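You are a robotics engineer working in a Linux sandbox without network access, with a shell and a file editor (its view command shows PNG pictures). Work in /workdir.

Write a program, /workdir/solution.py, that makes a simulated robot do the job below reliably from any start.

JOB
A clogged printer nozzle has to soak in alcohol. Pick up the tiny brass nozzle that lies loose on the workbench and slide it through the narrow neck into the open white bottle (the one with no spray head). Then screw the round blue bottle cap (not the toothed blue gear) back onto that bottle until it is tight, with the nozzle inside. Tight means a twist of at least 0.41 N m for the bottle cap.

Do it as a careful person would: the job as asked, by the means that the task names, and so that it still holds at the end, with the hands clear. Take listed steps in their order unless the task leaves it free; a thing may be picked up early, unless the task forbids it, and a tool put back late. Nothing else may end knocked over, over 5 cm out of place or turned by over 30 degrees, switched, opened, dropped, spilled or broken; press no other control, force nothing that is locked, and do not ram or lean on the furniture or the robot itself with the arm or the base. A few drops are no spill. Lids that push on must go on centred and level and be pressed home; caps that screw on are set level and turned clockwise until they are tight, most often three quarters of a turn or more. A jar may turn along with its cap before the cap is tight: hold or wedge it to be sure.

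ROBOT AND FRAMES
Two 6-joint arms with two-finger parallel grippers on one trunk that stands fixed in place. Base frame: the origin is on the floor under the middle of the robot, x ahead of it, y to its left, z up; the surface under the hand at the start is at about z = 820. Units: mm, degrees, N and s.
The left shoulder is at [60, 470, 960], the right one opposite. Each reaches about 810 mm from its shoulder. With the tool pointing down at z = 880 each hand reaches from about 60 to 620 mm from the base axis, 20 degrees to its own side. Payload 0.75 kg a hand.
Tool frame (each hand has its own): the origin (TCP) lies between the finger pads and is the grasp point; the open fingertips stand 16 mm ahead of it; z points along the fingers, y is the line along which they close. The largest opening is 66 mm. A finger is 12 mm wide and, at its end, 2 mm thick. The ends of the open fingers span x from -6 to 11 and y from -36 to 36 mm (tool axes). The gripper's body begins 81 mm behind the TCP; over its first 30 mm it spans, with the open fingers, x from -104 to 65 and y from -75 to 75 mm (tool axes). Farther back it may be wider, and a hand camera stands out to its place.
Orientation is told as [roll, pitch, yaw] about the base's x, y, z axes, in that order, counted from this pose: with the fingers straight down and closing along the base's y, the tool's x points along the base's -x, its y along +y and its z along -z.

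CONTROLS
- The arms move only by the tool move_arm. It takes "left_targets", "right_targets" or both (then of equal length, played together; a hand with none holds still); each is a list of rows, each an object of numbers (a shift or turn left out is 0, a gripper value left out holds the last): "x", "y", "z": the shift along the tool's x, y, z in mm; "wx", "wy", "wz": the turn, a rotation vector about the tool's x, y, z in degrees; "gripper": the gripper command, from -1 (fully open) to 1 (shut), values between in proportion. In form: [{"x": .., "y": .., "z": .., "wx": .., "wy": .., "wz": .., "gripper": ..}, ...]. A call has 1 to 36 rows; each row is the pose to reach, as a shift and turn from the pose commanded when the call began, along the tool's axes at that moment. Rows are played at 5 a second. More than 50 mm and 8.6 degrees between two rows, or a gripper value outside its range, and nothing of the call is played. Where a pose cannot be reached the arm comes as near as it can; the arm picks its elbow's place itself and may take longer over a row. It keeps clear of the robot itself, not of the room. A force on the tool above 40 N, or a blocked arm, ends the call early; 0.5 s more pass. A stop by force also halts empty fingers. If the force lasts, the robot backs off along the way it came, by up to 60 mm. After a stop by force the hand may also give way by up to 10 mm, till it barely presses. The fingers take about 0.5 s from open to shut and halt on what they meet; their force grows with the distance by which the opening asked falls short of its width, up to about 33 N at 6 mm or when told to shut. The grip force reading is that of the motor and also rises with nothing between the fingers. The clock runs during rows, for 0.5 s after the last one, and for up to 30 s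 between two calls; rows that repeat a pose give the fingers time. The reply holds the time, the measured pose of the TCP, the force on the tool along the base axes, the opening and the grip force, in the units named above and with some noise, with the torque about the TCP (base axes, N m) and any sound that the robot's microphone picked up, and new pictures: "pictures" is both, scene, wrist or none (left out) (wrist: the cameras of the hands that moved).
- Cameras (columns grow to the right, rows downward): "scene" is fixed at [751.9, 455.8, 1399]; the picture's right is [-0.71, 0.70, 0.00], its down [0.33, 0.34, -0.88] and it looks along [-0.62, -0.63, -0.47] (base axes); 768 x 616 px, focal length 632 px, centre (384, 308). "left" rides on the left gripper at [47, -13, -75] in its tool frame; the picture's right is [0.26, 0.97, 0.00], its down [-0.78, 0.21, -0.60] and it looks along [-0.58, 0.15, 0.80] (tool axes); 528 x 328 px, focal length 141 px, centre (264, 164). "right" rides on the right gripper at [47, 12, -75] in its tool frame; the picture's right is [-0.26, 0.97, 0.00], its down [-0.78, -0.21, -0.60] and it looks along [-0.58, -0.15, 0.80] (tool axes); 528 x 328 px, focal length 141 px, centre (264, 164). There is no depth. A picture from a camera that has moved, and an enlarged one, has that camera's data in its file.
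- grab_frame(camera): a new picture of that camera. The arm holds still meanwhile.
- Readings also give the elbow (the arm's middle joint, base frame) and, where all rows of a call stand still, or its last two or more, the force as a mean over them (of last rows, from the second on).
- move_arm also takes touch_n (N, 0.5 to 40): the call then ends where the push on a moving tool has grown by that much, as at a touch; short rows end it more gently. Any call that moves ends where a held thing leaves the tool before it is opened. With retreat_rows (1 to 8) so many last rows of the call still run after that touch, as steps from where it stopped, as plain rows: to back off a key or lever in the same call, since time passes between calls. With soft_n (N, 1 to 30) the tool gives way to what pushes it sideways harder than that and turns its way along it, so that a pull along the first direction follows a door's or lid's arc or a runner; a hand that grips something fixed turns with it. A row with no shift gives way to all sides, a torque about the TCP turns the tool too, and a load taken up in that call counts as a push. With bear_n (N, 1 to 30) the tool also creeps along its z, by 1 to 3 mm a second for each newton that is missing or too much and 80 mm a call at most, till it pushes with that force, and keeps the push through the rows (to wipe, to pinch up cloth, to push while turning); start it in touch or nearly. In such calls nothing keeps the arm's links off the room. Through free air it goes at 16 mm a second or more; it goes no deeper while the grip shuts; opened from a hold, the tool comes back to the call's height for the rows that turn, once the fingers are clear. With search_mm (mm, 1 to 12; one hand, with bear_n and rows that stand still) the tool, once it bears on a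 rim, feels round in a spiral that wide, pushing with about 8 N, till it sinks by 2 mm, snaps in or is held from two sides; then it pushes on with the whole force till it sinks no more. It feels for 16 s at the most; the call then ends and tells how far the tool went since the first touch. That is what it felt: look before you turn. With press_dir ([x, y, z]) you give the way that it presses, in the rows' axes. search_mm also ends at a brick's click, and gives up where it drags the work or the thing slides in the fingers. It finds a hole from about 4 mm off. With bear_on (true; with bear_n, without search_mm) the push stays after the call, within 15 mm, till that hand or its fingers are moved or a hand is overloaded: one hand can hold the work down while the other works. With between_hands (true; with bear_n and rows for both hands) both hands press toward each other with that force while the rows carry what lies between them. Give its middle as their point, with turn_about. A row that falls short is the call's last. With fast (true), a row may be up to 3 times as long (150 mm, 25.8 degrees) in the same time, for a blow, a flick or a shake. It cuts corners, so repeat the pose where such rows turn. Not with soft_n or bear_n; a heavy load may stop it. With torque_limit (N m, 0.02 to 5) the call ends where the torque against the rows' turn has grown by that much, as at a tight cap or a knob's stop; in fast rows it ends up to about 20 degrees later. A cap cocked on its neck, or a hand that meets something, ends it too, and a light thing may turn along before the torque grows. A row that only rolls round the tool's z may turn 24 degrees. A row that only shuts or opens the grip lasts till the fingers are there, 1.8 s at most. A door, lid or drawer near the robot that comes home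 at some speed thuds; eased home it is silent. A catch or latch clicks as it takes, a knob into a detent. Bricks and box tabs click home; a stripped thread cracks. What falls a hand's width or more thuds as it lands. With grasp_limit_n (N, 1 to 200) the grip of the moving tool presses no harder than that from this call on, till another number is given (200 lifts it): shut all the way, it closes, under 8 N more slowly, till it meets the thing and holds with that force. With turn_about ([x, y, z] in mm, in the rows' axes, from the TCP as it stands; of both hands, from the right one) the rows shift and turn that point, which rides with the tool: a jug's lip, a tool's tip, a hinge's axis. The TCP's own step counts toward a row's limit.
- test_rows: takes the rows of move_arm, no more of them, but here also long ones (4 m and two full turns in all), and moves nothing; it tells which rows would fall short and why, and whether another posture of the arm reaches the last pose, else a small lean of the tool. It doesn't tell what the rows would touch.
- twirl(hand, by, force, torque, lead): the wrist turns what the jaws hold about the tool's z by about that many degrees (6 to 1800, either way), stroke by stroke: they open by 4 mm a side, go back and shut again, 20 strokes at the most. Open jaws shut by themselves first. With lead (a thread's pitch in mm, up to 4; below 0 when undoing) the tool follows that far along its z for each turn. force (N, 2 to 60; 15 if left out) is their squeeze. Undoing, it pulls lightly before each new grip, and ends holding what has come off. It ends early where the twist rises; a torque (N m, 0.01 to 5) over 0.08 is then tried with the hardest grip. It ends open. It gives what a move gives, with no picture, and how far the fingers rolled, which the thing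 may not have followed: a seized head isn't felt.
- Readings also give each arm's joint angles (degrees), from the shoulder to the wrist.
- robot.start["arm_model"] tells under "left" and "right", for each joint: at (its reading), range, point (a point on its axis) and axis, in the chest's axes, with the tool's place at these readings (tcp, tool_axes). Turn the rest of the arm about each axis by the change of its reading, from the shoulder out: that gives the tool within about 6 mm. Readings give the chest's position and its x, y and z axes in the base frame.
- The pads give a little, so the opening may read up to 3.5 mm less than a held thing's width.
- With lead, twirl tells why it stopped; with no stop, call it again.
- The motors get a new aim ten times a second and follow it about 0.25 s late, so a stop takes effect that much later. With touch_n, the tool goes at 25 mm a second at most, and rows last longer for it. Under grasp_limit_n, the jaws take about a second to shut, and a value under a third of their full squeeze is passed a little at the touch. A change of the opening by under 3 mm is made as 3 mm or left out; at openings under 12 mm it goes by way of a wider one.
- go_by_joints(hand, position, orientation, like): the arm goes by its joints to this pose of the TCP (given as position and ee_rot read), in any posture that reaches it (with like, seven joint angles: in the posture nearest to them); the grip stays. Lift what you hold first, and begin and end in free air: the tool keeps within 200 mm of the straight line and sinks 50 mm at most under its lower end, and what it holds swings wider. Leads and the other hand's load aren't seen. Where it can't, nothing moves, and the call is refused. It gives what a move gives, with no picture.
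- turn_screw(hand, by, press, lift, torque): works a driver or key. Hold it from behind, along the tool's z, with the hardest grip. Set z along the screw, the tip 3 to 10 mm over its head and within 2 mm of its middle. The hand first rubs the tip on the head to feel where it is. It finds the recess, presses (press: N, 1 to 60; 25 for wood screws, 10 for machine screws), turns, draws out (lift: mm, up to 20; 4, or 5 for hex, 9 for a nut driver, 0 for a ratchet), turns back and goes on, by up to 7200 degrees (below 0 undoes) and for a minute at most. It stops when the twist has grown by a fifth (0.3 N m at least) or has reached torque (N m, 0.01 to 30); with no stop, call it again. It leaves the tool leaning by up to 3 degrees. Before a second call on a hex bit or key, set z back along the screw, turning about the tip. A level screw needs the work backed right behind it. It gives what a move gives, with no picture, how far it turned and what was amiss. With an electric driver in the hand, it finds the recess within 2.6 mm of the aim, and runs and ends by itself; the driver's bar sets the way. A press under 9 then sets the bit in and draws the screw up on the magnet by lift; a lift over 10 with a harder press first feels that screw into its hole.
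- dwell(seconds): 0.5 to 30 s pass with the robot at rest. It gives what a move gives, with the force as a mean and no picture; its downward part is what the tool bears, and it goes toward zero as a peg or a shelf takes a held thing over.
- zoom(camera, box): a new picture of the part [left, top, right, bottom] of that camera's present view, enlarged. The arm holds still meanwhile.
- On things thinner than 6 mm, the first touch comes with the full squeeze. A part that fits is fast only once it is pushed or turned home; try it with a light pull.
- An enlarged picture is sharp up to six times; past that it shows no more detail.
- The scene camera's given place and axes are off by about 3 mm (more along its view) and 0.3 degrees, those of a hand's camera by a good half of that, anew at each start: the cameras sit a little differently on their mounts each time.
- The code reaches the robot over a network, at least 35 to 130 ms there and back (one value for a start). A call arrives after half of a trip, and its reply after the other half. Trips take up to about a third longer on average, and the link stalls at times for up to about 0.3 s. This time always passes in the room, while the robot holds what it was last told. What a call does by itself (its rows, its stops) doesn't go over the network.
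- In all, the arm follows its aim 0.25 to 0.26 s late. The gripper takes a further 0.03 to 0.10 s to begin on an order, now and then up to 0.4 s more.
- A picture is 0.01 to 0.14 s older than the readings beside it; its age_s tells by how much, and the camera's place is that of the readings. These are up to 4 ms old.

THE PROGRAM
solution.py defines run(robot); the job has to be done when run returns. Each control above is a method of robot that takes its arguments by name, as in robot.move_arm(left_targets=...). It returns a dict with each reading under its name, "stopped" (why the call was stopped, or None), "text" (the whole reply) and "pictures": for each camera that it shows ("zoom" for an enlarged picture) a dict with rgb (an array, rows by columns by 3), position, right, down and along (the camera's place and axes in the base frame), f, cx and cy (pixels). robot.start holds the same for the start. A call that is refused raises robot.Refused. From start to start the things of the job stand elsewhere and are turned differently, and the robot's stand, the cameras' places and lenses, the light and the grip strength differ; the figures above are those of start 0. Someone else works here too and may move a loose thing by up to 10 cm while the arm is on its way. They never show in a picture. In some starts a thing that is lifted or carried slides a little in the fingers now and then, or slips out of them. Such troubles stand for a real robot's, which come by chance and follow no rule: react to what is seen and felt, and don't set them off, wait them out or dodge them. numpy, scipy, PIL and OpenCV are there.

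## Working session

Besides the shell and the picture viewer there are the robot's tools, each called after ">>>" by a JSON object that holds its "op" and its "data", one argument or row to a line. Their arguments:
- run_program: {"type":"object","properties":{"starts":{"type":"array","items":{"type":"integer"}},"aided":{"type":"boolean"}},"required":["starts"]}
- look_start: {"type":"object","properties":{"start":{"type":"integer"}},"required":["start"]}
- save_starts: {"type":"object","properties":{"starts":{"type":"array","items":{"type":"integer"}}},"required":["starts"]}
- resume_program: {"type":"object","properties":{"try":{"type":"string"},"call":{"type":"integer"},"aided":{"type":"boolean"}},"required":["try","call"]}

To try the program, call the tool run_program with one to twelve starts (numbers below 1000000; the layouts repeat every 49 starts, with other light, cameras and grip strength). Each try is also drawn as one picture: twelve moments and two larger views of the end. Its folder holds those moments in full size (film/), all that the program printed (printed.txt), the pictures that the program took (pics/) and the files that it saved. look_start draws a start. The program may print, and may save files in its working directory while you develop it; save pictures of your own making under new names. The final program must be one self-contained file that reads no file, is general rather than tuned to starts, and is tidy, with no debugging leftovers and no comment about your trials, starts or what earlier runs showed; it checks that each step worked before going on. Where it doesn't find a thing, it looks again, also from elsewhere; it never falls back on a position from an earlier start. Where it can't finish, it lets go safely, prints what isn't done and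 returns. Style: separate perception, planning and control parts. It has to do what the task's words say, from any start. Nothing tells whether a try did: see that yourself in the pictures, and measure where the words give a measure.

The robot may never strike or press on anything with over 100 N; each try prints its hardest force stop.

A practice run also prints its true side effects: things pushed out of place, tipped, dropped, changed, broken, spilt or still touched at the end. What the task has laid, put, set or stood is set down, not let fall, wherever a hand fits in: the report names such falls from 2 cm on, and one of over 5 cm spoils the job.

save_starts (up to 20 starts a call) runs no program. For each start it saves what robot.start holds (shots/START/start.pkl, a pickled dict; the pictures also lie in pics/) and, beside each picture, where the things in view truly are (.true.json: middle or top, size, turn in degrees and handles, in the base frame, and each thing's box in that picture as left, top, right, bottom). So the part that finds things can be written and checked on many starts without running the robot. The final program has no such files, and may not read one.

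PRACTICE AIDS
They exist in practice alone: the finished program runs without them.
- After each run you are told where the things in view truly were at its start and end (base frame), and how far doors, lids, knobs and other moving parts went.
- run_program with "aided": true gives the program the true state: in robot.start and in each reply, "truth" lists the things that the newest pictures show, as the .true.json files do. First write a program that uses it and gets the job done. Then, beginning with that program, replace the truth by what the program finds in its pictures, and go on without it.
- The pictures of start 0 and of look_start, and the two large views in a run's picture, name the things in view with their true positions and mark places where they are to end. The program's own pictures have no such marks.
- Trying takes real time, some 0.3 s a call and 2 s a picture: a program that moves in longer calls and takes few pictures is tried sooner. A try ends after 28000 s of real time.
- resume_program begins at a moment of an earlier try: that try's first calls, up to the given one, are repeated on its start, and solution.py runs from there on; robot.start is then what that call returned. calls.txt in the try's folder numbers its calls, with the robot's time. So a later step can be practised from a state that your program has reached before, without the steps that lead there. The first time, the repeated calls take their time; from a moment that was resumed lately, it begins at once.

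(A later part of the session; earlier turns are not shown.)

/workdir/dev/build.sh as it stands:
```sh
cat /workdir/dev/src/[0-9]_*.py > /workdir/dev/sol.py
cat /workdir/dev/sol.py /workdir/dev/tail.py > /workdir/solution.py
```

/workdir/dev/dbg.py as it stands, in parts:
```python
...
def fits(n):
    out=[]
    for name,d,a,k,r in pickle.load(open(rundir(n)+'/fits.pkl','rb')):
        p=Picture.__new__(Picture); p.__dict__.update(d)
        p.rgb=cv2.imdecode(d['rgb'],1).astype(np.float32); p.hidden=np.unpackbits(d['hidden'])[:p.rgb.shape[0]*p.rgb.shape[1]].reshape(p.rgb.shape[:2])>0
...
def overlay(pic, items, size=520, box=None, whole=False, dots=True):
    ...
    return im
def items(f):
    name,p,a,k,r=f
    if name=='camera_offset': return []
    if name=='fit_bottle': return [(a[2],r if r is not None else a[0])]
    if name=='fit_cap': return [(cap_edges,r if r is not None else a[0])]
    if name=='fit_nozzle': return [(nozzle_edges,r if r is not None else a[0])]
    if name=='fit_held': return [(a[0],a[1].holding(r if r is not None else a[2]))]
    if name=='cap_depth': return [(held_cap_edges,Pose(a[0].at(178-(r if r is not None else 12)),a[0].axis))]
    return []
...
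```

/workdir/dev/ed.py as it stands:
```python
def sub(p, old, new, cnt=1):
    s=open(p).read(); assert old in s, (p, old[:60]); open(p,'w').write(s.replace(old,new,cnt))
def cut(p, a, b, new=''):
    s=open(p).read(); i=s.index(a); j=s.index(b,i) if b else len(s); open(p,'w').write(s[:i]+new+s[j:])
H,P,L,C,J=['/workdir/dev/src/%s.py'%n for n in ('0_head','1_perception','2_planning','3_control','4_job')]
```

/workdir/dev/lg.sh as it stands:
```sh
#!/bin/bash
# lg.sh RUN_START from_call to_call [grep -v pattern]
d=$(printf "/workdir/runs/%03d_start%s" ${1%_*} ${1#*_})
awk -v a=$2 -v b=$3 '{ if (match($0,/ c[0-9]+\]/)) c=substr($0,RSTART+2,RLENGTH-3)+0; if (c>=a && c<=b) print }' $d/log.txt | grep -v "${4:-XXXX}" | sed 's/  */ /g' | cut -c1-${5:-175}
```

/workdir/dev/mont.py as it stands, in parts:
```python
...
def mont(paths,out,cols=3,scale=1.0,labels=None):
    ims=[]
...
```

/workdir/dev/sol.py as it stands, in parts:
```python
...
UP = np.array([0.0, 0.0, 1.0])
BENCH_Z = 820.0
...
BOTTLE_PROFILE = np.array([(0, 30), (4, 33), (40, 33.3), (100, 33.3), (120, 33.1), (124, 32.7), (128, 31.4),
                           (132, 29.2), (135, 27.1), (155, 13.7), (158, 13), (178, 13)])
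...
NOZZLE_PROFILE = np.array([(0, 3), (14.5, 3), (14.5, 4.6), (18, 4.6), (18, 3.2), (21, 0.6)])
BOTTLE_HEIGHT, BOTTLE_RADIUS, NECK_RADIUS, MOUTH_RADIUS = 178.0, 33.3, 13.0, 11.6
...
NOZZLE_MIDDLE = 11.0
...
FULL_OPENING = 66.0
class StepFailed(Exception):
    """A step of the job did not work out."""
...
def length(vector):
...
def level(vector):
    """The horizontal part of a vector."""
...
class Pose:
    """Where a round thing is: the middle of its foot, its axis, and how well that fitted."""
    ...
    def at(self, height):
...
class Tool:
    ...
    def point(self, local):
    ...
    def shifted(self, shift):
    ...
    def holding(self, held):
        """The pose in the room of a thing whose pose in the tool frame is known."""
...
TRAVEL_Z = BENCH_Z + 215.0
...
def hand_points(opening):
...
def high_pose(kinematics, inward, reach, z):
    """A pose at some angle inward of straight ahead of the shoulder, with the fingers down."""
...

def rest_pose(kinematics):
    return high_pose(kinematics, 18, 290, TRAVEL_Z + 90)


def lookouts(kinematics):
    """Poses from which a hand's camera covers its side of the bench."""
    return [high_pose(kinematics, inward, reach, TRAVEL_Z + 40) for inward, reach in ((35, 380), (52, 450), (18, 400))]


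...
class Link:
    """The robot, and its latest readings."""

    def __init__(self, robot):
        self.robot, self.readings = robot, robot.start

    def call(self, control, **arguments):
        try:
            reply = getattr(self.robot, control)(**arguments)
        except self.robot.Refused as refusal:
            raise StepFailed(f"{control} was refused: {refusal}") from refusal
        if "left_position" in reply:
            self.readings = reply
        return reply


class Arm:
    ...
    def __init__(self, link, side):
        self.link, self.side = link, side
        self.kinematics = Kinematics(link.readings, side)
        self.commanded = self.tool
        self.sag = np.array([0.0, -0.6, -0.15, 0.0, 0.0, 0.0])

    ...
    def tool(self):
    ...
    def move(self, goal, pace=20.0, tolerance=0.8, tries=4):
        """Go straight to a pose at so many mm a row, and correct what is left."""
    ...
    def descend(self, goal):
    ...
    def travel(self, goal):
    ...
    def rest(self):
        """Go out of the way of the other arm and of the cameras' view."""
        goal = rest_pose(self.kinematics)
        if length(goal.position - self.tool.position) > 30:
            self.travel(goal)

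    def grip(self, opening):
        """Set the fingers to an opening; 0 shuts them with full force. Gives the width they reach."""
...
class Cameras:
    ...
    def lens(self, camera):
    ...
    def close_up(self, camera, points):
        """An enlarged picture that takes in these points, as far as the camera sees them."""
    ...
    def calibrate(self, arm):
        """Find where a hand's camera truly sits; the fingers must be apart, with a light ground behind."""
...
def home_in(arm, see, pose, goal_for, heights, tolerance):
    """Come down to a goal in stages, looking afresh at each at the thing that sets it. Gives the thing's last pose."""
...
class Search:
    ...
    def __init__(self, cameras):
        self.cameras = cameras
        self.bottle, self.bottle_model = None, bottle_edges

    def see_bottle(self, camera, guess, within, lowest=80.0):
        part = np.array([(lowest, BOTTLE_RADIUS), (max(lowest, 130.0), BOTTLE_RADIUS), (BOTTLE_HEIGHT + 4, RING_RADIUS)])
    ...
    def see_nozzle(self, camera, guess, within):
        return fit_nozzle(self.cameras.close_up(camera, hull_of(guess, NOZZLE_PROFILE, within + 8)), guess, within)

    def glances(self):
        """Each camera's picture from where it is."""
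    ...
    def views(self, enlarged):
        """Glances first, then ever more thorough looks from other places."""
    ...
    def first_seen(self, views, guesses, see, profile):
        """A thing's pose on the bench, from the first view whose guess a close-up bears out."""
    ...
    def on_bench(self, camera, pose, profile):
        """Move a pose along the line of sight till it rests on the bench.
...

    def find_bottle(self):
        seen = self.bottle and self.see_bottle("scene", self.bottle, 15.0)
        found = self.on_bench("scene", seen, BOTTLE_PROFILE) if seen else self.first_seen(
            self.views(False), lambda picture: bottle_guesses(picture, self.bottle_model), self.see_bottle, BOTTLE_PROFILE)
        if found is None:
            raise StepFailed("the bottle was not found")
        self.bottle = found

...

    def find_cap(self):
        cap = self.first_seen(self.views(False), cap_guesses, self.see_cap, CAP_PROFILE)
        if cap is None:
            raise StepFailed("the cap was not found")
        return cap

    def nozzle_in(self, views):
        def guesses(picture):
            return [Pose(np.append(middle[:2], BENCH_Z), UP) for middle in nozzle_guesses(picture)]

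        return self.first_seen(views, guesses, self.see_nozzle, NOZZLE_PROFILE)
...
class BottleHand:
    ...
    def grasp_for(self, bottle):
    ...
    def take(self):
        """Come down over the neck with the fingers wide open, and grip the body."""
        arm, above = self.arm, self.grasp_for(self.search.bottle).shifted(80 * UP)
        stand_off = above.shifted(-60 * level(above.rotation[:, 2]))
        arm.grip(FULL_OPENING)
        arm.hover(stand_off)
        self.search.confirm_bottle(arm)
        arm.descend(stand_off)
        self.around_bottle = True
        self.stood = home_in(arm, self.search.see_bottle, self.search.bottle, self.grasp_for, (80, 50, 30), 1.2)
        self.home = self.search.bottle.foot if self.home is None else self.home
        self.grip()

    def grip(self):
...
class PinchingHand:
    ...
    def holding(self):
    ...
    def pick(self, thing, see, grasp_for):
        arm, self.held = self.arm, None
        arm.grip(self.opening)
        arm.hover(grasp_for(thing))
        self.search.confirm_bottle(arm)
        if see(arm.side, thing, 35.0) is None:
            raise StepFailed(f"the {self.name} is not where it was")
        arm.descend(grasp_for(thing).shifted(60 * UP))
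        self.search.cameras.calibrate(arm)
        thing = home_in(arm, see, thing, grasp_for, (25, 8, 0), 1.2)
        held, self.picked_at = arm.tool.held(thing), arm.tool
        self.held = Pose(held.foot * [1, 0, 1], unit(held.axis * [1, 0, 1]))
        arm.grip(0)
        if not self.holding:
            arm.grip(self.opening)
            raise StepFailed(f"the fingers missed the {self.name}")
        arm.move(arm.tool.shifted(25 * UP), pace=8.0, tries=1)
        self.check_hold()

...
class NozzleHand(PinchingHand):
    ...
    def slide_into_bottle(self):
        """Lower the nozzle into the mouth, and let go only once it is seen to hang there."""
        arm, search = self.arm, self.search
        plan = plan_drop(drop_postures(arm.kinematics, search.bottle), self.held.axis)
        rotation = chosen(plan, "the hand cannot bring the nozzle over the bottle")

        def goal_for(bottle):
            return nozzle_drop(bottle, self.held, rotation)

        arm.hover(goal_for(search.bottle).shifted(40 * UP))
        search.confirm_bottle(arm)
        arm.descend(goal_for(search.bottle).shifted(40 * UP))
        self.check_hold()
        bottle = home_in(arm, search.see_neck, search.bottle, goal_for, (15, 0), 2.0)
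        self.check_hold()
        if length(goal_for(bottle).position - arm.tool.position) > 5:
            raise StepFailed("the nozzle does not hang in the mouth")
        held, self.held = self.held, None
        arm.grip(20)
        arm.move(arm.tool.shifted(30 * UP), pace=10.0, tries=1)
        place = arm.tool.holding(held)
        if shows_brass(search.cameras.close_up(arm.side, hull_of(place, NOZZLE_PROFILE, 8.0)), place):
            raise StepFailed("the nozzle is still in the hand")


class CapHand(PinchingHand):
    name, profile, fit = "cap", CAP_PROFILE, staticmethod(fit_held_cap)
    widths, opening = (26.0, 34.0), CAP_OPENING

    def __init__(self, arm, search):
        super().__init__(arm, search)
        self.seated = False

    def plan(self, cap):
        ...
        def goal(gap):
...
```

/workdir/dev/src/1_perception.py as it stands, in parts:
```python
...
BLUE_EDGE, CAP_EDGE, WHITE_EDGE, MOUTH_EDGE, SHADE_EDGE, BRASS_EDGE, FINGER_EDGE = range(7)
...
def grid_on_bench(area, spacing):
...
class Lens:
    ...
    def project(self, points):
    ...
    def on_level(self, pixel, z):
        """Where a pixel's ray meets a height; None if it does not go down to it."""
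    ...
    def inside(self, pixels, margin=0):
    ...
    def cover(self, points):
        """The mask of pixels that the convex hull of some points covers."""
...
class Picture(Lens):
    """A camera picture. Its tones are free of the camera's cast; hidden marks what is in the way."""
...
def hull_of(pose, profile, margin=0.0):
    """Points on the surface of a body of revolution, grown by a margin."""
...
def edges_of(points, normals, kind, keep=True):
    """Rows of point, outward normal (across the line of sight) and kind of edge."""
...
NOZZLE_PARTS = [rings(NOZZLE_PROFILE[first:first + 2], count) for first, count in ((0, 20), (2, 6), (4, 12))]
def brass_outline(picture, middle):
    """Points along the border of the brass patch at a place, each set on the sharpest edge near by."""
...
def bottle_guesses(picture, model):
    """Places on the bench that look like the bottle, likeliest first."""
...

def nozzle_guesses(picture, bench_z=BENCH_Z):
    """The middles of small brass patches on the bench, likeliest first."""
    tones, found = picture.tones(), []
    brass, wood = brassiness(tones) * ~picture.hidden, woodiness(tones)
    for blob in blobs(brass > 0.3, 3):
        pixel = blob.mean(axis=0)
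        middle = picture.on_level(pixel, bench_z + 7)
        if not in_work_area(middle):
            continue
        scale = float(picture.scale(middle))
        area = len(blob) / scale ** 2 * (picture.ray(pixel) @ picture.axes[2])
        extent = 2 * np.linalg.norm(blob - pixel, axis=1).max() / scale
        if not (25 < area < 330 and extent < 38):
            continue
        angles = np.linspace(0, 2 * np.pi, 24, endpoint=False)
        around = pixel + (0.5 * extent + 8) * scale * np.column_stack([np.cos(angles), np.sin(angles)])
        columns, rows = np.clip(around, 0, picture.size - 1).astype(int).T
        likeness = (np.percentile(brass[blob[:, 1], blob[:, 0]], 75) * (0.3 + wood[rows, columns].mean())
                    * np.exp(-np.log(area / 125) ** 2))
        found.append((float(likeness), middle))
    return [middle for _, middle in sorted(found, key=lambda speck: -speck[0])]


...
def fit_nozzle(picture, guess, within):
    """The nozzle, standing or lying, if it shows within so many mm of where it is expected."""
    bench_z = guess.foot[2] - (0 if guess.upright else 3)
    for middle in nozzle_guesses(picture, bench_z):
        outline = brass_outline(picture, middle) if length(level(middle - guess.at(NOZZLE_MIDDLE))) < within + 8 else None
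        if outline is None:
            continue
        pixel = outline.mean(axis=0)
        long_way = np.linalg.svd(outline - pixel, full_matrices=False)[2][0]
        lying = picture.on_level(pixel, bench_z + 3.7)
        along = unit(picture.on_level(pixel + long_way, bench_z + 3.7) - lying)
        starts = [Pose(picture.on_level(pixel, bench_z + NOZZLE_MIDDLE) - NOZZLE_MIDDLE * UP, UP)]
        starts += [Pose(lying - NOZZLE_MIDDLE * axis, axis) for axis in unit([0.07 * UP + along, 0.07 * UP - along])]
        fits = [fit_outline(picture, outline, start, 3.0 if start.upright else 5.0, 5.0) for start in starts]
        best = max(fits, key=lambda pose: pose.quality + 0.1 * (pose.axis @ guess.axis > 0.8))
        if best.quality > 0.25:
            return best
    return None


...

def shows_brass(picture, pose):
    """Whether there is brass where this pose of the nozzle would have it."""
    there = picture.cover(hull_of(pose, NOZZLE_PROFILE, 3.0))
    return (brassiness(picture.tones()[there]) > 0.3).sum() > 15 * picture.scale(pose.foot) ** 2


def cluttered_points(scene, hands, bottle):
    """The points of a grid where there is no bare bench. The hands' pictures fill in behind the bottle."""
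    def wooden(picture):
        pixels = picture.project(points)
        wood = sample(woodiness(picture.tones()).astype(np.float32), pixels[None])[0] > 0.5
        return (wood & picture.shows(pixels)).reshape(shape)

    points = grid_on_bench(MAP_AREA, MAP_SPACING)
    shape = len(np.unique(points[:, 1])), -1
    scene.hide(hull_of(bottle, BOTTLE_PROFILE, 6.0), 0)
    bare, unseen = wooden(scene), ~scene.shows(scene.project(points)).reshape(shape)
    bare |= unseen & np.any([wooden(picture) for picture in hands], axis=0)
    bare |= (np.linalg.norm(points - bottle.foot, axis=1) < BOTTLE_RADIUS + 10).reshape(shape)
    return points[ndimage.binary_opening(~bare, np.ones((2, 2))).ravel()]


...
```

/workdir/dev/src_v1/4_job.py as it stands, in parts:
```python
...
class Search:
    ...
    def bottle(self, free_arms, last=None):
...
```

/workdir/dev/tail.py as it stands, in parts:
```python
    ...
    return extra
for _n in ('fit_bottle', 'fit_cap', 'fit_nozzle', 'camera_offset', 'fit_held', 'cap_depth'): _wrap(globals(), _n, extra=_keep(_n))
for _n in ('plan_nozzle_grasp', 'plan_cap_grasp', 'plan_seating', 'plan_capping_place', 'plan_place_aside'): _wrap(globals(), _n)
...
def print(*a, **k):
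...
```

```bash
cd /workdir/dev; python - <<'EOF'
from ed import *
cut(P,"def shows_brass(","def cluttered_points")
cut(L,"def rest_pose(","def lookouts(",'''def rest_pose(kinematics, scene):
    """A pose to wait in that leaves the scene camera a free view of the bench."""
    zone = np.vstack([grid_on_bench(np.array([[270.0, -280.0], [540.0, 300.0]]), 20.0) + height * UP
                      for height in (0, BOTTLE_HEIGHT)])
    pixels = scene.project(zone)
    columns, rows = pixels[scene.inside(pixels)].astype(int).T

    def hidden_share(tool):
        points = tool.point(hand_points(FULL_OPENING))
        in_front = points[(points - scene.eye) @ scene.axes[2] > 30]
        return max(scene.cover(in_front)[rows, columns].mean(), 0.04) if len(in_front) else 0.04

    return min((high_pose(kinematics, inward, reach, TRAVEL_Z + 90) for inward, reach in ((18, 290), (55, 220))),
               key=hidden_share)


''')
sub(C,'''    """The robot, and its latest readings."""

    def __init__(self, robot):
        self.robot, self.readings = robot, robot.start
''','''    """The robot, its latest readings, and how many thuds it has heard."""

    def __init__(self, robot):
        self.robot, self.readings, self.thuds = robot, robot.start, 0
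''')
sub(C,'''            self.readings = reply
''','''            self.readings = reply
        self.thuds += reply["text"].count("thud")
''')
sub(C,'''        self.commanded = self.tool
        self.sag =''','''        self.waiting = rest_pose(self.kinematics, Picture(link.readings["pictures"]["scene"]))
        self.commanded = self.tool
        self.sag =''')
sub(C,'''        goal = rest_pose(self.kinematics)
        if length(goal.position - self.tool.position) > 30:
            self.travel(goal)
''','''        if length(self.waiting.position - self.tool.position) > 30:
            self.travel(self.waiting)
''')
cut(J,"    def find_bottle(self):","    def find_cap(",'''    def spot_bottle(self):
        """Where the scene camera shows the bottle, if that is about where it was."""
        seen = self.see_bottle("scene", self.bottle, 15.0)
        return seen and self.on_bench("scene", seen, BOTTLE_PROFILE)

    def glimpse_bottle(self):
        """Whether a hand's camera shows the bottle about where it was; it tells the place less well."""
        return any(self.see_bottle(side, self.bottle, 35.0) for side in self.cameras.arms)

    def find_bottle(self):
        def search(views):
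            return self.first_seen(views, lambda picture: bottle_guesses(picture, self.bottle_model),
                                   self.see_bottle, BOTTLE_PROFILE)

        found = self.bottle and (self.spot_bottle() or search(islice(self.glances(), 1))
                                 or self.glimpse_bottle() and self.bottle)
        found = found or search(self.views(False))
        if found is None:
            raise StepFailed("the bottle was not found")
        self.bottle = found

    def confirm_bottle(self):
        """Make sure, before a hand goes down, that the bottle has not been moved."""
        before, seen = self.bottle, self.spot_bottle()
        self.bottle = seen or before
        if length(self.bottle.foot - before.foot) > 12 or not (seen or self.glimpse_bottle()):
            raise StepFailed("the bottle is not where it was")

''')
s=open(J).read().replace("confirm_bottle(arm)","confirm_bottle()"); open(J,'w').write(s)
sub(J,'''        arm.descend(grasp_for(thing).shifted(60 * UP))
        self.search.cameras.calibrate(arm)
        thing = home_in(arm, see, thing, grasp_for, (25, 8, 0), 1.2)
''','''        arm.descend(grasp_for(thing).shifted(110 * UP))
        self.search.cameras.calibrate(arm)
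        thing = home_in(arm, see, thing, grasp_for, (55, 25, 8, 0), 1.2)
''')
cut(J,"        held, self.held = self.held, None\n        arm.grip(20)","class CapHand",'''        self.held, thuds = None, arm.link.thuds
        arm.grip(20)
        arm.move(arm.tool.shifted(30 * UP), pace=10.0, tries=1)
        if arm.link.thuds > thuds:
            raise StepFailed("the nozzle fell beside the bottle")


''')
sub(J,'''        self.bottle, self.bottle_model = None, bottle_edges
''','''        self.bottle, self.bottle_model = None, bottle_edges
        self.nozzle_axis = UP
''')
sub(J,'''        return fit_nozzle(self.cameras.close_up(camera, hull_of(guess, NOZZLE_PROFILE, within + 8)), guess, within)
''','''        """From afar, a standing and a lying nozzle may look alike; the last close look then decides."""
        nozzle = fit_nozzle(self.cameras.close_up(camera, hull_of(guess, NOZZLE_PROFILE, within + 8)), guess, within)
        if nozzle and length(nozzle.foot - self.cameras.lens(camera).eye) < 250:
            self.nozzle_axis = nozzle.axis
        return nozzle
''')
sub(J,'''            return [Pose(np.append(middle[:2], BENCH_Z), UP) for middle in nozzle_guesses(picture)]
''','''            return [Pose(middle - NOZZLE_MIDDLE * self.nozzle_axis, self.nozzle_axis)
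                    for middle in nozzle_guesses(picture, BENCH_Z + nozzle_rise(self.nozzle_axis))]
''')
sub(P,'''def nozzle_guesses(picture, bench_z=BENCH_Z):
    """The middles of small brass patches on the bench, likeliest first."""''','''def nozzle_rise(axis):
    """How high above the bench the nozzle's middle is, standing or lying."""
    return NOZZLE_MIDDLE if axis[2] > 0.7 else 3.7


def nozzle_guesses(picture, z):
    """The middles of small brass patches at about a height, likeliest first."""''')
sub(P,"picture.on_level(pixel, bench_z + 7)","picture.on_level(pixel, z)")
sub(P,'''    bench_z = guess.foot[2] - (0 if guess.upright else 3)
    for middle in nozzle_guesses(picture, bench_z):
        outline = brass_outline(picture, middle) if length(level(middle - guess.at(NOZZLE_MIDDLE))) < within + 8 else None
''','''    expected = guess.at(NOZZLE_MIDDLE)
    bench_z = expected[2] - nozzle_rise(guess.axis)
    for middle in nozzle_guesses(picture, expected[2]):
        outline = brass_outline(picture, middle) if length(middle - expected) < within + 8 else None
''')
sub('/workdir/dev/tail.py',"'fit_held', 'cap_depth'","'fit_held_nozzle', 'fit_held_cap', 'cap_depth'")
sub('/workdir/dev/dbg.py',"    if name=='fit_nozzle': return [(nozzle_edges,r if r is not None else a[0])]\n    if name=='fit_held': return [(a[0],a[1].holding(r if r is not None else a[2]))]",
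"    if name=='fit_nozzle': return [(nz_edges,r if r is not None else a[0])]\n    if name.startswith('fit_held_'): return [(nz_edges if 'nozzle' in name else held_cap_edges,a[0].holding(r if r is not None else a[1]))]")
sub('/workdir/dev/dbg.py',"def items(f):","def nz_edges(eye):\n    p=np.vstack(NOZZLE_PARTS); return edges_of(p,p*[1,1,0],BRASS_EDGE)\ndef items(f):")
EOF
sh build.sh; sed -n '/^def fit_nozzle/,/^def fit_held_cap/p' src/1_perception.py
```

```text
def fit_nozzle(picture, guess, within):
    """The nozzle, standing or lying, if it shows within so many mm of where it is expected."""
    expected = guess.at(NOZZLE_MIDDLE)
    bench_z = expected[2] - nozzle_rise(guess.axis)
    for middle in nozzle_guesses(picture, expected[2]):
        outline = brass_outline(picture, middle) if length(middle - expected) < within + 8 else None
        if outline is None:
            continue
        pixel = outline.mean(axis=0)
        long_way = np.linalg.svd(outline - pixel, full_matrices=False)[2][0]
        lying = picture.on_level(pixel, bench_z + 3.7)
        along = unit(picture.on_level(pixel + long_way, bench_z + 3.7) - lying)
        starts = [Pose(picture.on_level(pixel, bench_z + NOZZLE_MIDDLE) - NOZZLE_MIDDLE * UP, UP)]
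        starts += [Pose(lying - NOZZLE_MIDDLE * axis, axis) for axis in unit([0.07 * UP + along, 0.07 * UP - along])]
        fits = [fit_outline(picture, outline, start, 3.0 if start.upright else 5.0, 5.0) for start in starts]
        best = max(fits, key=lambda pose: pose.quality + 0.1 * (pose.axis @ guess.axis > 0.8))
        if best.quality > 0.25:
            return best
    return None


def fit_held_nozzle(picture, tool, held):
    """The nozzle's pose in the hand; it may have slid or swung about the line of the grip."""
    guess = tool.holding(held)
    outline = brass_outline(picture, guess.at(NOZZLE_MIDDLE))
    fit = None if outline is None else fit_outline(picture, outline, guess, 6.0, 1.0)
    return tool.held(fit) if fit and fit.quality > 0.25 else None


def fit_held_cap(picture, tool, held):
```

>>> {"op": "run_program", "data": {
  "starts": [3,11,12,17,0,1],
  "aided": true
}}

```text
start 3: the program ran to its end; ended at 375 s after 311 calls; force stops 0; side effects: none; picture: runs/022_start3/film.png
truly, at the start (base frame, mm): brass nozzle middle [363.0, 63.0, 830.0], turned 66.0 degrees; alcohol bottle middle [433.0, 96.0, 909.0], turned 101.0 degrees; bottle cap middle [410.0, -170.0, 828.0], turned -90.0 degrees; test cube middle [430.0, 283.0, 830.0], turned -90.0 degrees; spray bottle trigger middle [643.0, 0.0, 1000.0], turned to -0.0 degrees (shut 0.0, open 20.0)
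truly, at the end (base frame, mm): alcohol bottle middle [426.0, 96.0, 909.0], turned 100.0 degrees; test cube middle [430.0, 283.0, 830.0], turned -90.0 degrees; bottle cap middle [426.0, 96.0, 994.0], turned -169.0 degrees; caliper slider middle [589.0, 431.0, 830.0], slid to -0.0 (shut 0.0, open 130.0); lamp head middle [594.0, -660.0, 977.0], turned to -0.0 degrees (shut 0.0, open 60.0); printed panel middle [625.0, 325.0, 830.0], turned -97.0 degrees; digital caliper middle [654.0, 423.0, 823.0], turned 0.0 degrees; lamp plug middle [708.0, -425.0, 867.0], turned -90.0 degrees; printer plug middle [708.0, -310.0, 867.0], turned -90.0 degrees
truly, parts that move: spray bottle trigger turns from 0 (shut) to 20 (open) degrees: -0 at the start, -0 to -0 on the way, -0 at the end; lamp head turns from 0 (shut) to 60 (open) degrees: -0 at the start, -0 to -0 on the way, -0 at the end; caliper slider slides from 0 (shut) to 130 (open) mm: -0 at the start, -0 to -0 on the way, -0 at the end
The nozzle is in the bottle, and the cap is on tight.

start 11: the program ran to its end; ended at 86 s after 64 calls; force stops 0; side effects: none; picture: runs/022_start11/film.png
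truly, at the start (base frame, mm): brass nozzle middle [352.0, 106.0, 830.0], turned 164.0 degrees; alcohol bottle middle [411.0, 22.0, 909.0], turned -167.0 degrees; lamp head middle [544.0, -560.0, 977.0], turned to -0.0 degrees (shut 0.0, open 60.0); lamp neck middle [549.0, -680.0, 986.0], turned to -0.1 degrees (shut 0.0, open 50.0); spray bottle trigger middle [593.0, 100.0, 1000.0], turned to -0.0 degrees (shut 0.0, open 20.0); test cube middle [428.0, 270.0, 830.0], turned -90.0 degrees; bottle cap middle [360.0, -70.0, 828.0], turned -90.0 degrees; alcohol spray bottle middle [600.0, 70.0, 932.0], turned -76.0 degrees
truly, at the end (base frame, mm): brass nozzle middle [352.0, 106.0, 830.0], turned 164.0 degrees; alcohol bottle middle [411.0, 22.0, 909.0], turned -167.0 degrees; lamp head middle [544.0, -560.0, 977.0], turned to -0.0 degrees (shut 0.0, open 60.0); test cube middle [428.0, 270.0, 830.0], turned -90.0 degrees; sanding block middle [560.0, 295.0, 835.0], turned 22.0 degrees; printed panel middle [575.0, 425.0, 830.0], turned -97.0 degrees; lamp neck middle [549.0, -680.0, 986.0], turned to -0.1 degrees (shut 0.0, open 50.0); spray bottle trigger middle [593.0, 100.0, 1000.0], turned to -0.0 degrees (shut 0.0, open 20.0); lamp plug middle [658.0, -325.0, 867.0], turned -90.0 degrees; sponge middle [585.0, 185.0, 836.0]; bottle cap middle [360.0, -70.0, 828.0], turned -90.0 degrees; printer plug middle [658.0, -210.0, 867.0], turned -90.0 degrees
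truly, parts that move: lamp head turns from 0 (shut) to 60 (open) degrees: -0 at the start, -0 to -0 on the way, -0 at the end; lamp neck turns from 0 (shut) to 50 (open) degrees: -0.1 at the start, -0.1 to -0.1 on the way, -0.1 at the end; spray bottle trigger turns from 0 (shut) to 20 (open) degrees: -0 at the start, -0 to -0 on the way, -0 at the end
Setback: the nozzle is not where it was.
Setback: the nozzle is not where it was.
Setback: the nozzle is not where it was.
Setback: the nozzle is not where it was.
Setback: the nozzle is not where it was.
Setback: the nozzle is not where it was.
Not done: the nozzle is not in the bottle, and the cap is not on.

start 12: the program ran to its end; ended at 306 s after 241 calls; force stops 0; side effects: none; picture: runs/022_start12/film.png
truly, at the start (base frame, mm): brass nozzle middle [339.0, 130.0, 830.0], turned -121.0 degrees; alcohol bottle middle [474.0, -49.0, 909.0], turned -106.0 degrees; bottle cap middle [360.0, -70.0, 828.0], turned -90.0 degrees; caliper slider middle [539.0, 531.0, 830.0], slid to -0.0 (shut 0.0, open 130.0); test cube middle [465.0, 270.0, 830.0], turned -90.0 degrees; printed panel middle [575.0, 425.0, 830.0], turned -97.0 degrees; filament curl middle [530.0, 610.0, 827.0], turned 150.0 degrees; spray bottle trigger middle [593.0, 100.0, 1000.0], turned to -0.0 degrees (shut 0.0, open 20.0); digital caliper middle [604.0, 523.0, 823.0], turned 0.0 degrees
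truly, at the end (base frame, mm): alcohol bottle middle [482.0, -47.0, 909.0], turned -105.0 degrees; test cube middle [465.0, 270.0, 830.0], turned -90.0 degrees; sanding block middle [560.0, 295.0, 835.0], turned 22.0 degrees; printed panel middle [575.0, 425.0, 830.0], turned -97.0 degrees; caliper slider middle [539.0, 531.0, 830.0], slid to -0.0 (shut 0.0, open 130.0); spray bottle trigger middle [593.0, 100.0, 1000.0], turned to -0.0 degrees (shut 0.0, open 20.0); bottle cap middle [482.0, -47.0, 994.0], turned 40.0 degrees; digital caliper middle [604.0, 523.0, 823.0], turned 0.0 degrees; filament curl middle [530.0, 610.0, 827.0], turned 150.0 degrees; sponge middle [585.0, 185.0, 836.0]; filament curl middle [645.0, 350.0, 827.0], turned -90.0 degrees
truly, parts that move: caliper slider slides from 0 (shut) to 130 (open) mm: -0 at the start, -0 to -0 on the way, -0 at the end; spray bottle trigger turns from 0 (shut) to 20 (open) degrees: -0 at the start, -0 to -0 on the way, -0 at the end
The nozzle is in the bottle, and the cap is on tight.

start 17: the program ran to its end; ended at 265 s after 214 calls; force stops 0; side effects: none; picture: runs/022_start17/film.png
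truly, at the start (base frame, mm): brass nozzle middle [292.0, 45.0, 830.0], turned -174.0 degrees; alcohol bottle middle [431.0, -7.0, 909.0], turned 116.0 degrees; test cube middle [304.0, 170.0, 830.0], turned -90.0 degrees; bottle cap middle [410.0, -170.0, 828.0], turned -90.0 degrees; spray bottle trigger middle [643.0, 0.0, 1000.0], turned to -0.0 degrees (shut 0.0, open 20.0)
truly, at the end (base frame, mm): alcohol bottle middle [432.0, -8.0, 909.0], turned 116.0 degrees; test cube middle [304.0, 170.0, 830.0], turned -90.0 degrees; caliper slider middle [589.0, 431.0, 830.0], slid to -0.0 (shut 0.0, open 130.0); lamp head middle [594.0, -660.0, 977.0], turned to -0.0 degrees (shut 0.0, open 60.0); bottle cap middle [432.0, -8.0, 994.0], turned -169.0 degrees; printed panel middle [625.0, 325.0, 830.0], turned -97.0 degrees; digital caliper middle [654.0, 423.0, 823.0], turned 0.0 degrees; lamp plug middle [708.0, -425.0, 867.0], turned -90.0 degrees; sanding block middle [610.0, 195.0, 835.0], turned 22.0 degrees; printer plug middle [708.0, -310.0, 867.0], turned -90.0 degrees
truly, parts that move: spray bottle trigger turns from 0 (shut) to 20 (open) degrees: -0 at the start, -0 to -0 on the way, -0 at the end; caliper slider slides from 0 (shut) to 130 (open) mm: -0 at the start, -0 to -0 on the way, -0 at the end; lamp head turns from 0 (shut) to 60 (open) degrees: -0 at the start, -0 to -0 on the way, -0 at the end
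The nozzle is in the bottle, and the cap is on tight.

start 0: the program ran to its end; ended at 83 s after 71 calls; force stops 0; side effects: none; picture: runs/022_start0/film.png
truly, at the start (base frame, mm): brass nozzle middle [375.0, 156.0, 830.0], turned 105.0 degrees; alcohol bottle middle [284.0, 102.0, 909.0], turned -74.0 degrees; lamp head middle [544.0, -560.0, 977.0], turned to -0.0 degrees (shut 0.0, open 60.0); test cube middle [319.0, 270.0, 830.0], turned -90.0 degrees; lamp neck middle [549.0, -680.0, 986.0], turned to -0.1 degrees (shut 0.0, open 50.0); spray bottle trigger middle [593.0, 100.0, 1000.0], turned to -0.0 degrees (shut 0.0, open 20.0)
truly, at the end (base frame, mm): brass nozzle middle [375.0, 156.0, 830.0], turned 105.0 degrees; alcohol bottle middle [284.0, 102.0, 909.0], turned -74.0 degrees; lamp head middle [544.0, -560.0, 977.0], turned to -0.0 degrees (shut 0.0, open 60.0); test cube middle [319.0, 270.0, 830.0], turned -90.0 degrees; sanding block middle [560.0, 295.0, 835.0], turned 22.0 degrees; printed panel middle [575.0, 425.0, 830.0], turned -97.0 degrees; lamp neck middle [549.0, -680.0, 986.0], turned to -0.1 degrees (shut 0.0, open 50.0); spray bottle trigger middle [593.0, 100.0, 1000.0], turned to -0.0 degrees (shut 0.0, open 20.0); lamp plug middle [658.0, -325.0, 867.0], turned -90.0 degrees; bottle cap middle [360.0, -70.0, 828.0], turned -90.0 degrees; digital caliper middle [604.0, 524.0, 823.0], turned 0.0 degrees; sponge middle [585.0, 185.0, 836.0]; printer plug middle [658.0, -210.0, 867.0], turned -90.0 degrees
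truly, parts that move: lamp head turns from 0 (shut) to 60 (open) degrees: -0 at the start, -0 to -0 on the way, -0 at the end; lamp neck turns from 0 (shut) to 50 (open) degrees: -0.1 at the start, -0.1 to -0.1 on the way, -0.1 at the end; spray bottle trigger turns from 0 (shut) to 20 (open) degrees: -0 at the start, -0 to -0 on the way, -0 at the end
Setback: the nozzle is not where it was.
Setback: the nozzle is not where it was.
Setback: the nozzle is not where it was.
Setback: the nozzle is not where it was.
Setback: the nozzle is not where it was.
Setback: the nozzle is not where it was.
Not done: the nozzle is not in the bottle, and the cap is not on.

start 1: the program ran to its end; ended at 243 s after 197 calls; force stops 0; side effects: none; picture: runs/022_start1/film.png
truly, at the start (base frame, mm): brass nozzle middle [326.0, 66.0, 830.0], turned -168.0 degrees; alcohol bottle middle [447.0, 88.0, 909.0], turned 137.0 degrees; test cube middle [430.0, 183.0, 830.0], turned -90.0 degrees; bottle cap middle [410.0, -270.0, 828.0], turned -90.0 degrees; spray bottle trigger middle [643.0, -100.0, 1000.0], turned to -0.0 degrees (shut 0.0, open 20.0)
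truly, at the end (base frame, mm): alcohol bottle middle [450.0, 85.0, 909.0], turned 136.0 degrees; bottle cap middle [450.0, 85.0, 994.0], turned -168.0 degrees; test cube middle [430.0, 183.0, 830.0], turned -90.0 degrees; spray bottle trigger middle [643.0, -100.0, 1000.0], turned to -0.0 degrees (shut 0.0, open 20.0); printer plug middle [708.0, -410.0, 867.0], turned -90.0 degrees
truly, parts that move: spray bottle trigger turns from 0 (shut) to 20 (open) degrees: -0 at the start, -0 to -0 on the way, -0 at the end; caliper slider slides from 0 (shut) to 130 (open) mm: -0 at the start, -0 to -0 on the way, -0 at the end
The nozzle is in the bottle, and the cap is on tight.
```

```bash
cd /workdir/dev; ./lg.sh 22_11 0 14 "plan_\|TRUE" 150;  ./lg.sh 22_0 0 14 "plan_\|TRUE" 150; cat > t.py <<'EOF'
from dbg import *
ims=[]
for n in ('22_11','22_0'):
    F=fits(n)
    for i in [i for i,f in enumerate(F) if f[0]=='fit_nozzle' and f[4] is None][:2]:
        nm,p,a,k,r=F[i]; ims.append(overlay(p,items(F[i]),600,whole=True)); print(n,i,p.eye,p.cast,nozzle_guesses(p,831))
mont(ims,'m1.png',2)
EOF
python t.py
```

```text
[ 0.0 c0] > put_nozzle_in
[ 0.0 c0] > find_bottle
[ 0.0 c2] = fit_bottle #0 scene Pose([408.5 26.6 816.9] [ 0.1 -0.2 57.3] q0.75) moved [-6.4 -3. -3.1]
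[ 0.0 c2] > pick_up (., .)
[ 0.0 c2] > find_nozzle
[ 0.0 c4] = fit_nozzle #1 scene Pose([351.6 111.7 817.7] [ 3.7 1. 57.2] q0.65) moved [-6.3 -1.9 -2.3]
[ 0.0 c4] = find_nozzle Pose([355.1 112.7 820. ] [ 0. 0. 57.3] q0.00)
[ 8.1 c7] move r to [ 335.7 -380.4 1125. ] err [ 0.7 -1.2 -1.4] rot 0.3 w 66.1 q [ 18. -15. 94. -0. 96. -0.]
[ 8.1 c7] > pick Pose([355.1 112.7 820. ] [ 0. 0. 57.3] q0.00)
[ 9.6 c8] grip l 32.0 -> 31.8 force 0.1
[ 14.2 c9] > confirm_bottle
[ 14.2 c10] = fit_bottle #2 scene Pose([408.8 26.7 817.1] [-0. -0.2 57.3] q0.74) moved [-3.8 -2.1 -2.9]
[ 14.2 c11] = fit_nozzle #3 hand None
[ 14.2 c11] !! pick the nozzle is not where it was
[ 14.2 c11] !! pick_up the nozzle is not where it was
[ 14.2 c11] !! put_nozzle_in the nozzle is not where it was
[ 14.2 c11] PRINT Setback: the nozzle is not where it was.
[ 14.2 c11] > step_back
[ 14.2 c11] > release
[ 14.2 c11] > leave
[ 19.7 c13] move l to [ 335.7 380.4 1125. ] err [ 0.1 -0.1 -1.7] rot 0.5 w 31.8 q [ 18. -15. 94. 0. 96. -0.]
[ 19.7 c13] > put_nozzle_in
[ 19.7 c13] > find_bottle
[ 19.7 c14] = fit_bottle #4 scene Pose([408.7 26.6 817. ] [-0. -0.2 57.3] q0.74) moved [-4.1 -2.2 -3. ]
[ 19.7 c14] > pick_up (., .)
[ 19.7 c14] > find_nozzle
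[ 0.0 c0] > put_nozzle_in
[ 0.0 c0] > find_bottle
[ 0.0 c2] = fit_bottle #0 scene Pose([280.4 98.1 816.5] [ 0.3 0.1 57.3] q0.88) moved [-4.6 -2.6 -3.5]
[ 0.0 c2] > pick_up (., .)
[ 0.0 c2] > find_nozzle
[ 0.0 c4] = fit_nozzle #1 scene Pose([372.3 152.6 815.9] [ 2.2 3. 57.2] q0.43) moved [-6.4 -4.9 -4.1]
[ 0.0 c4] = find_nozzle Pose([375.5 155.3 820. ] [ 0. 0. 57.3] q0.00)
[ 6.8 c7] move r to [ 335.7 -380.6 1125. ] err [-1.1 -0.4 -1.5] rot 0.3 w 66.0 q [ 18. -15. 94. -0. 96. 0.]
[ 6.8 c7] > pick Pose([375.5 155.3 820. ] [ 0. 0. 57.3] q0.00)
[ 8.4 c8] grip l 32.0 -> 32.0 force 0.0
[ 13.7 c10] > confirm_bottle
[ 13.7 c11] = fit_bottle #2 scene None
[ 13.7 c12] = fit_bottle #3 hand Pose([268.4 100.8 833.4] [ 4. 1.5 57.1] q0.86) moved [-3.8 4.3 12.9]
[ 13.7 c13] = fit_nozzle #4 hand None
[ 13.7 c13] !! pick the nozzle is not where it was
[ 13.7 c13] !! pick_up the nozzle is not where it was
[ 13.7 c13] !! put_nozzle_in the nozzle is not where it was
[ 13.7 c13] PRINT Setback: the nozzle is not where it was.
[ 13.7 c13] > step_back
[ 13.7 c13] > release
[ 13.7 c13] > leave
22_11 3 [ 329.65  192.43 1096.79] [-0.05 -0.02  5.38] []
22_11 7 [ 325.7   188.35 1092.35] [-0.05 -0.02  5.38] []
22_0 4 [ 363.54  237.2  1093.86] [0.02 0.   5.44] []
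22_0 9 [ 360.79  234.45 1092.78] [0.02 0.   5.44] []
```

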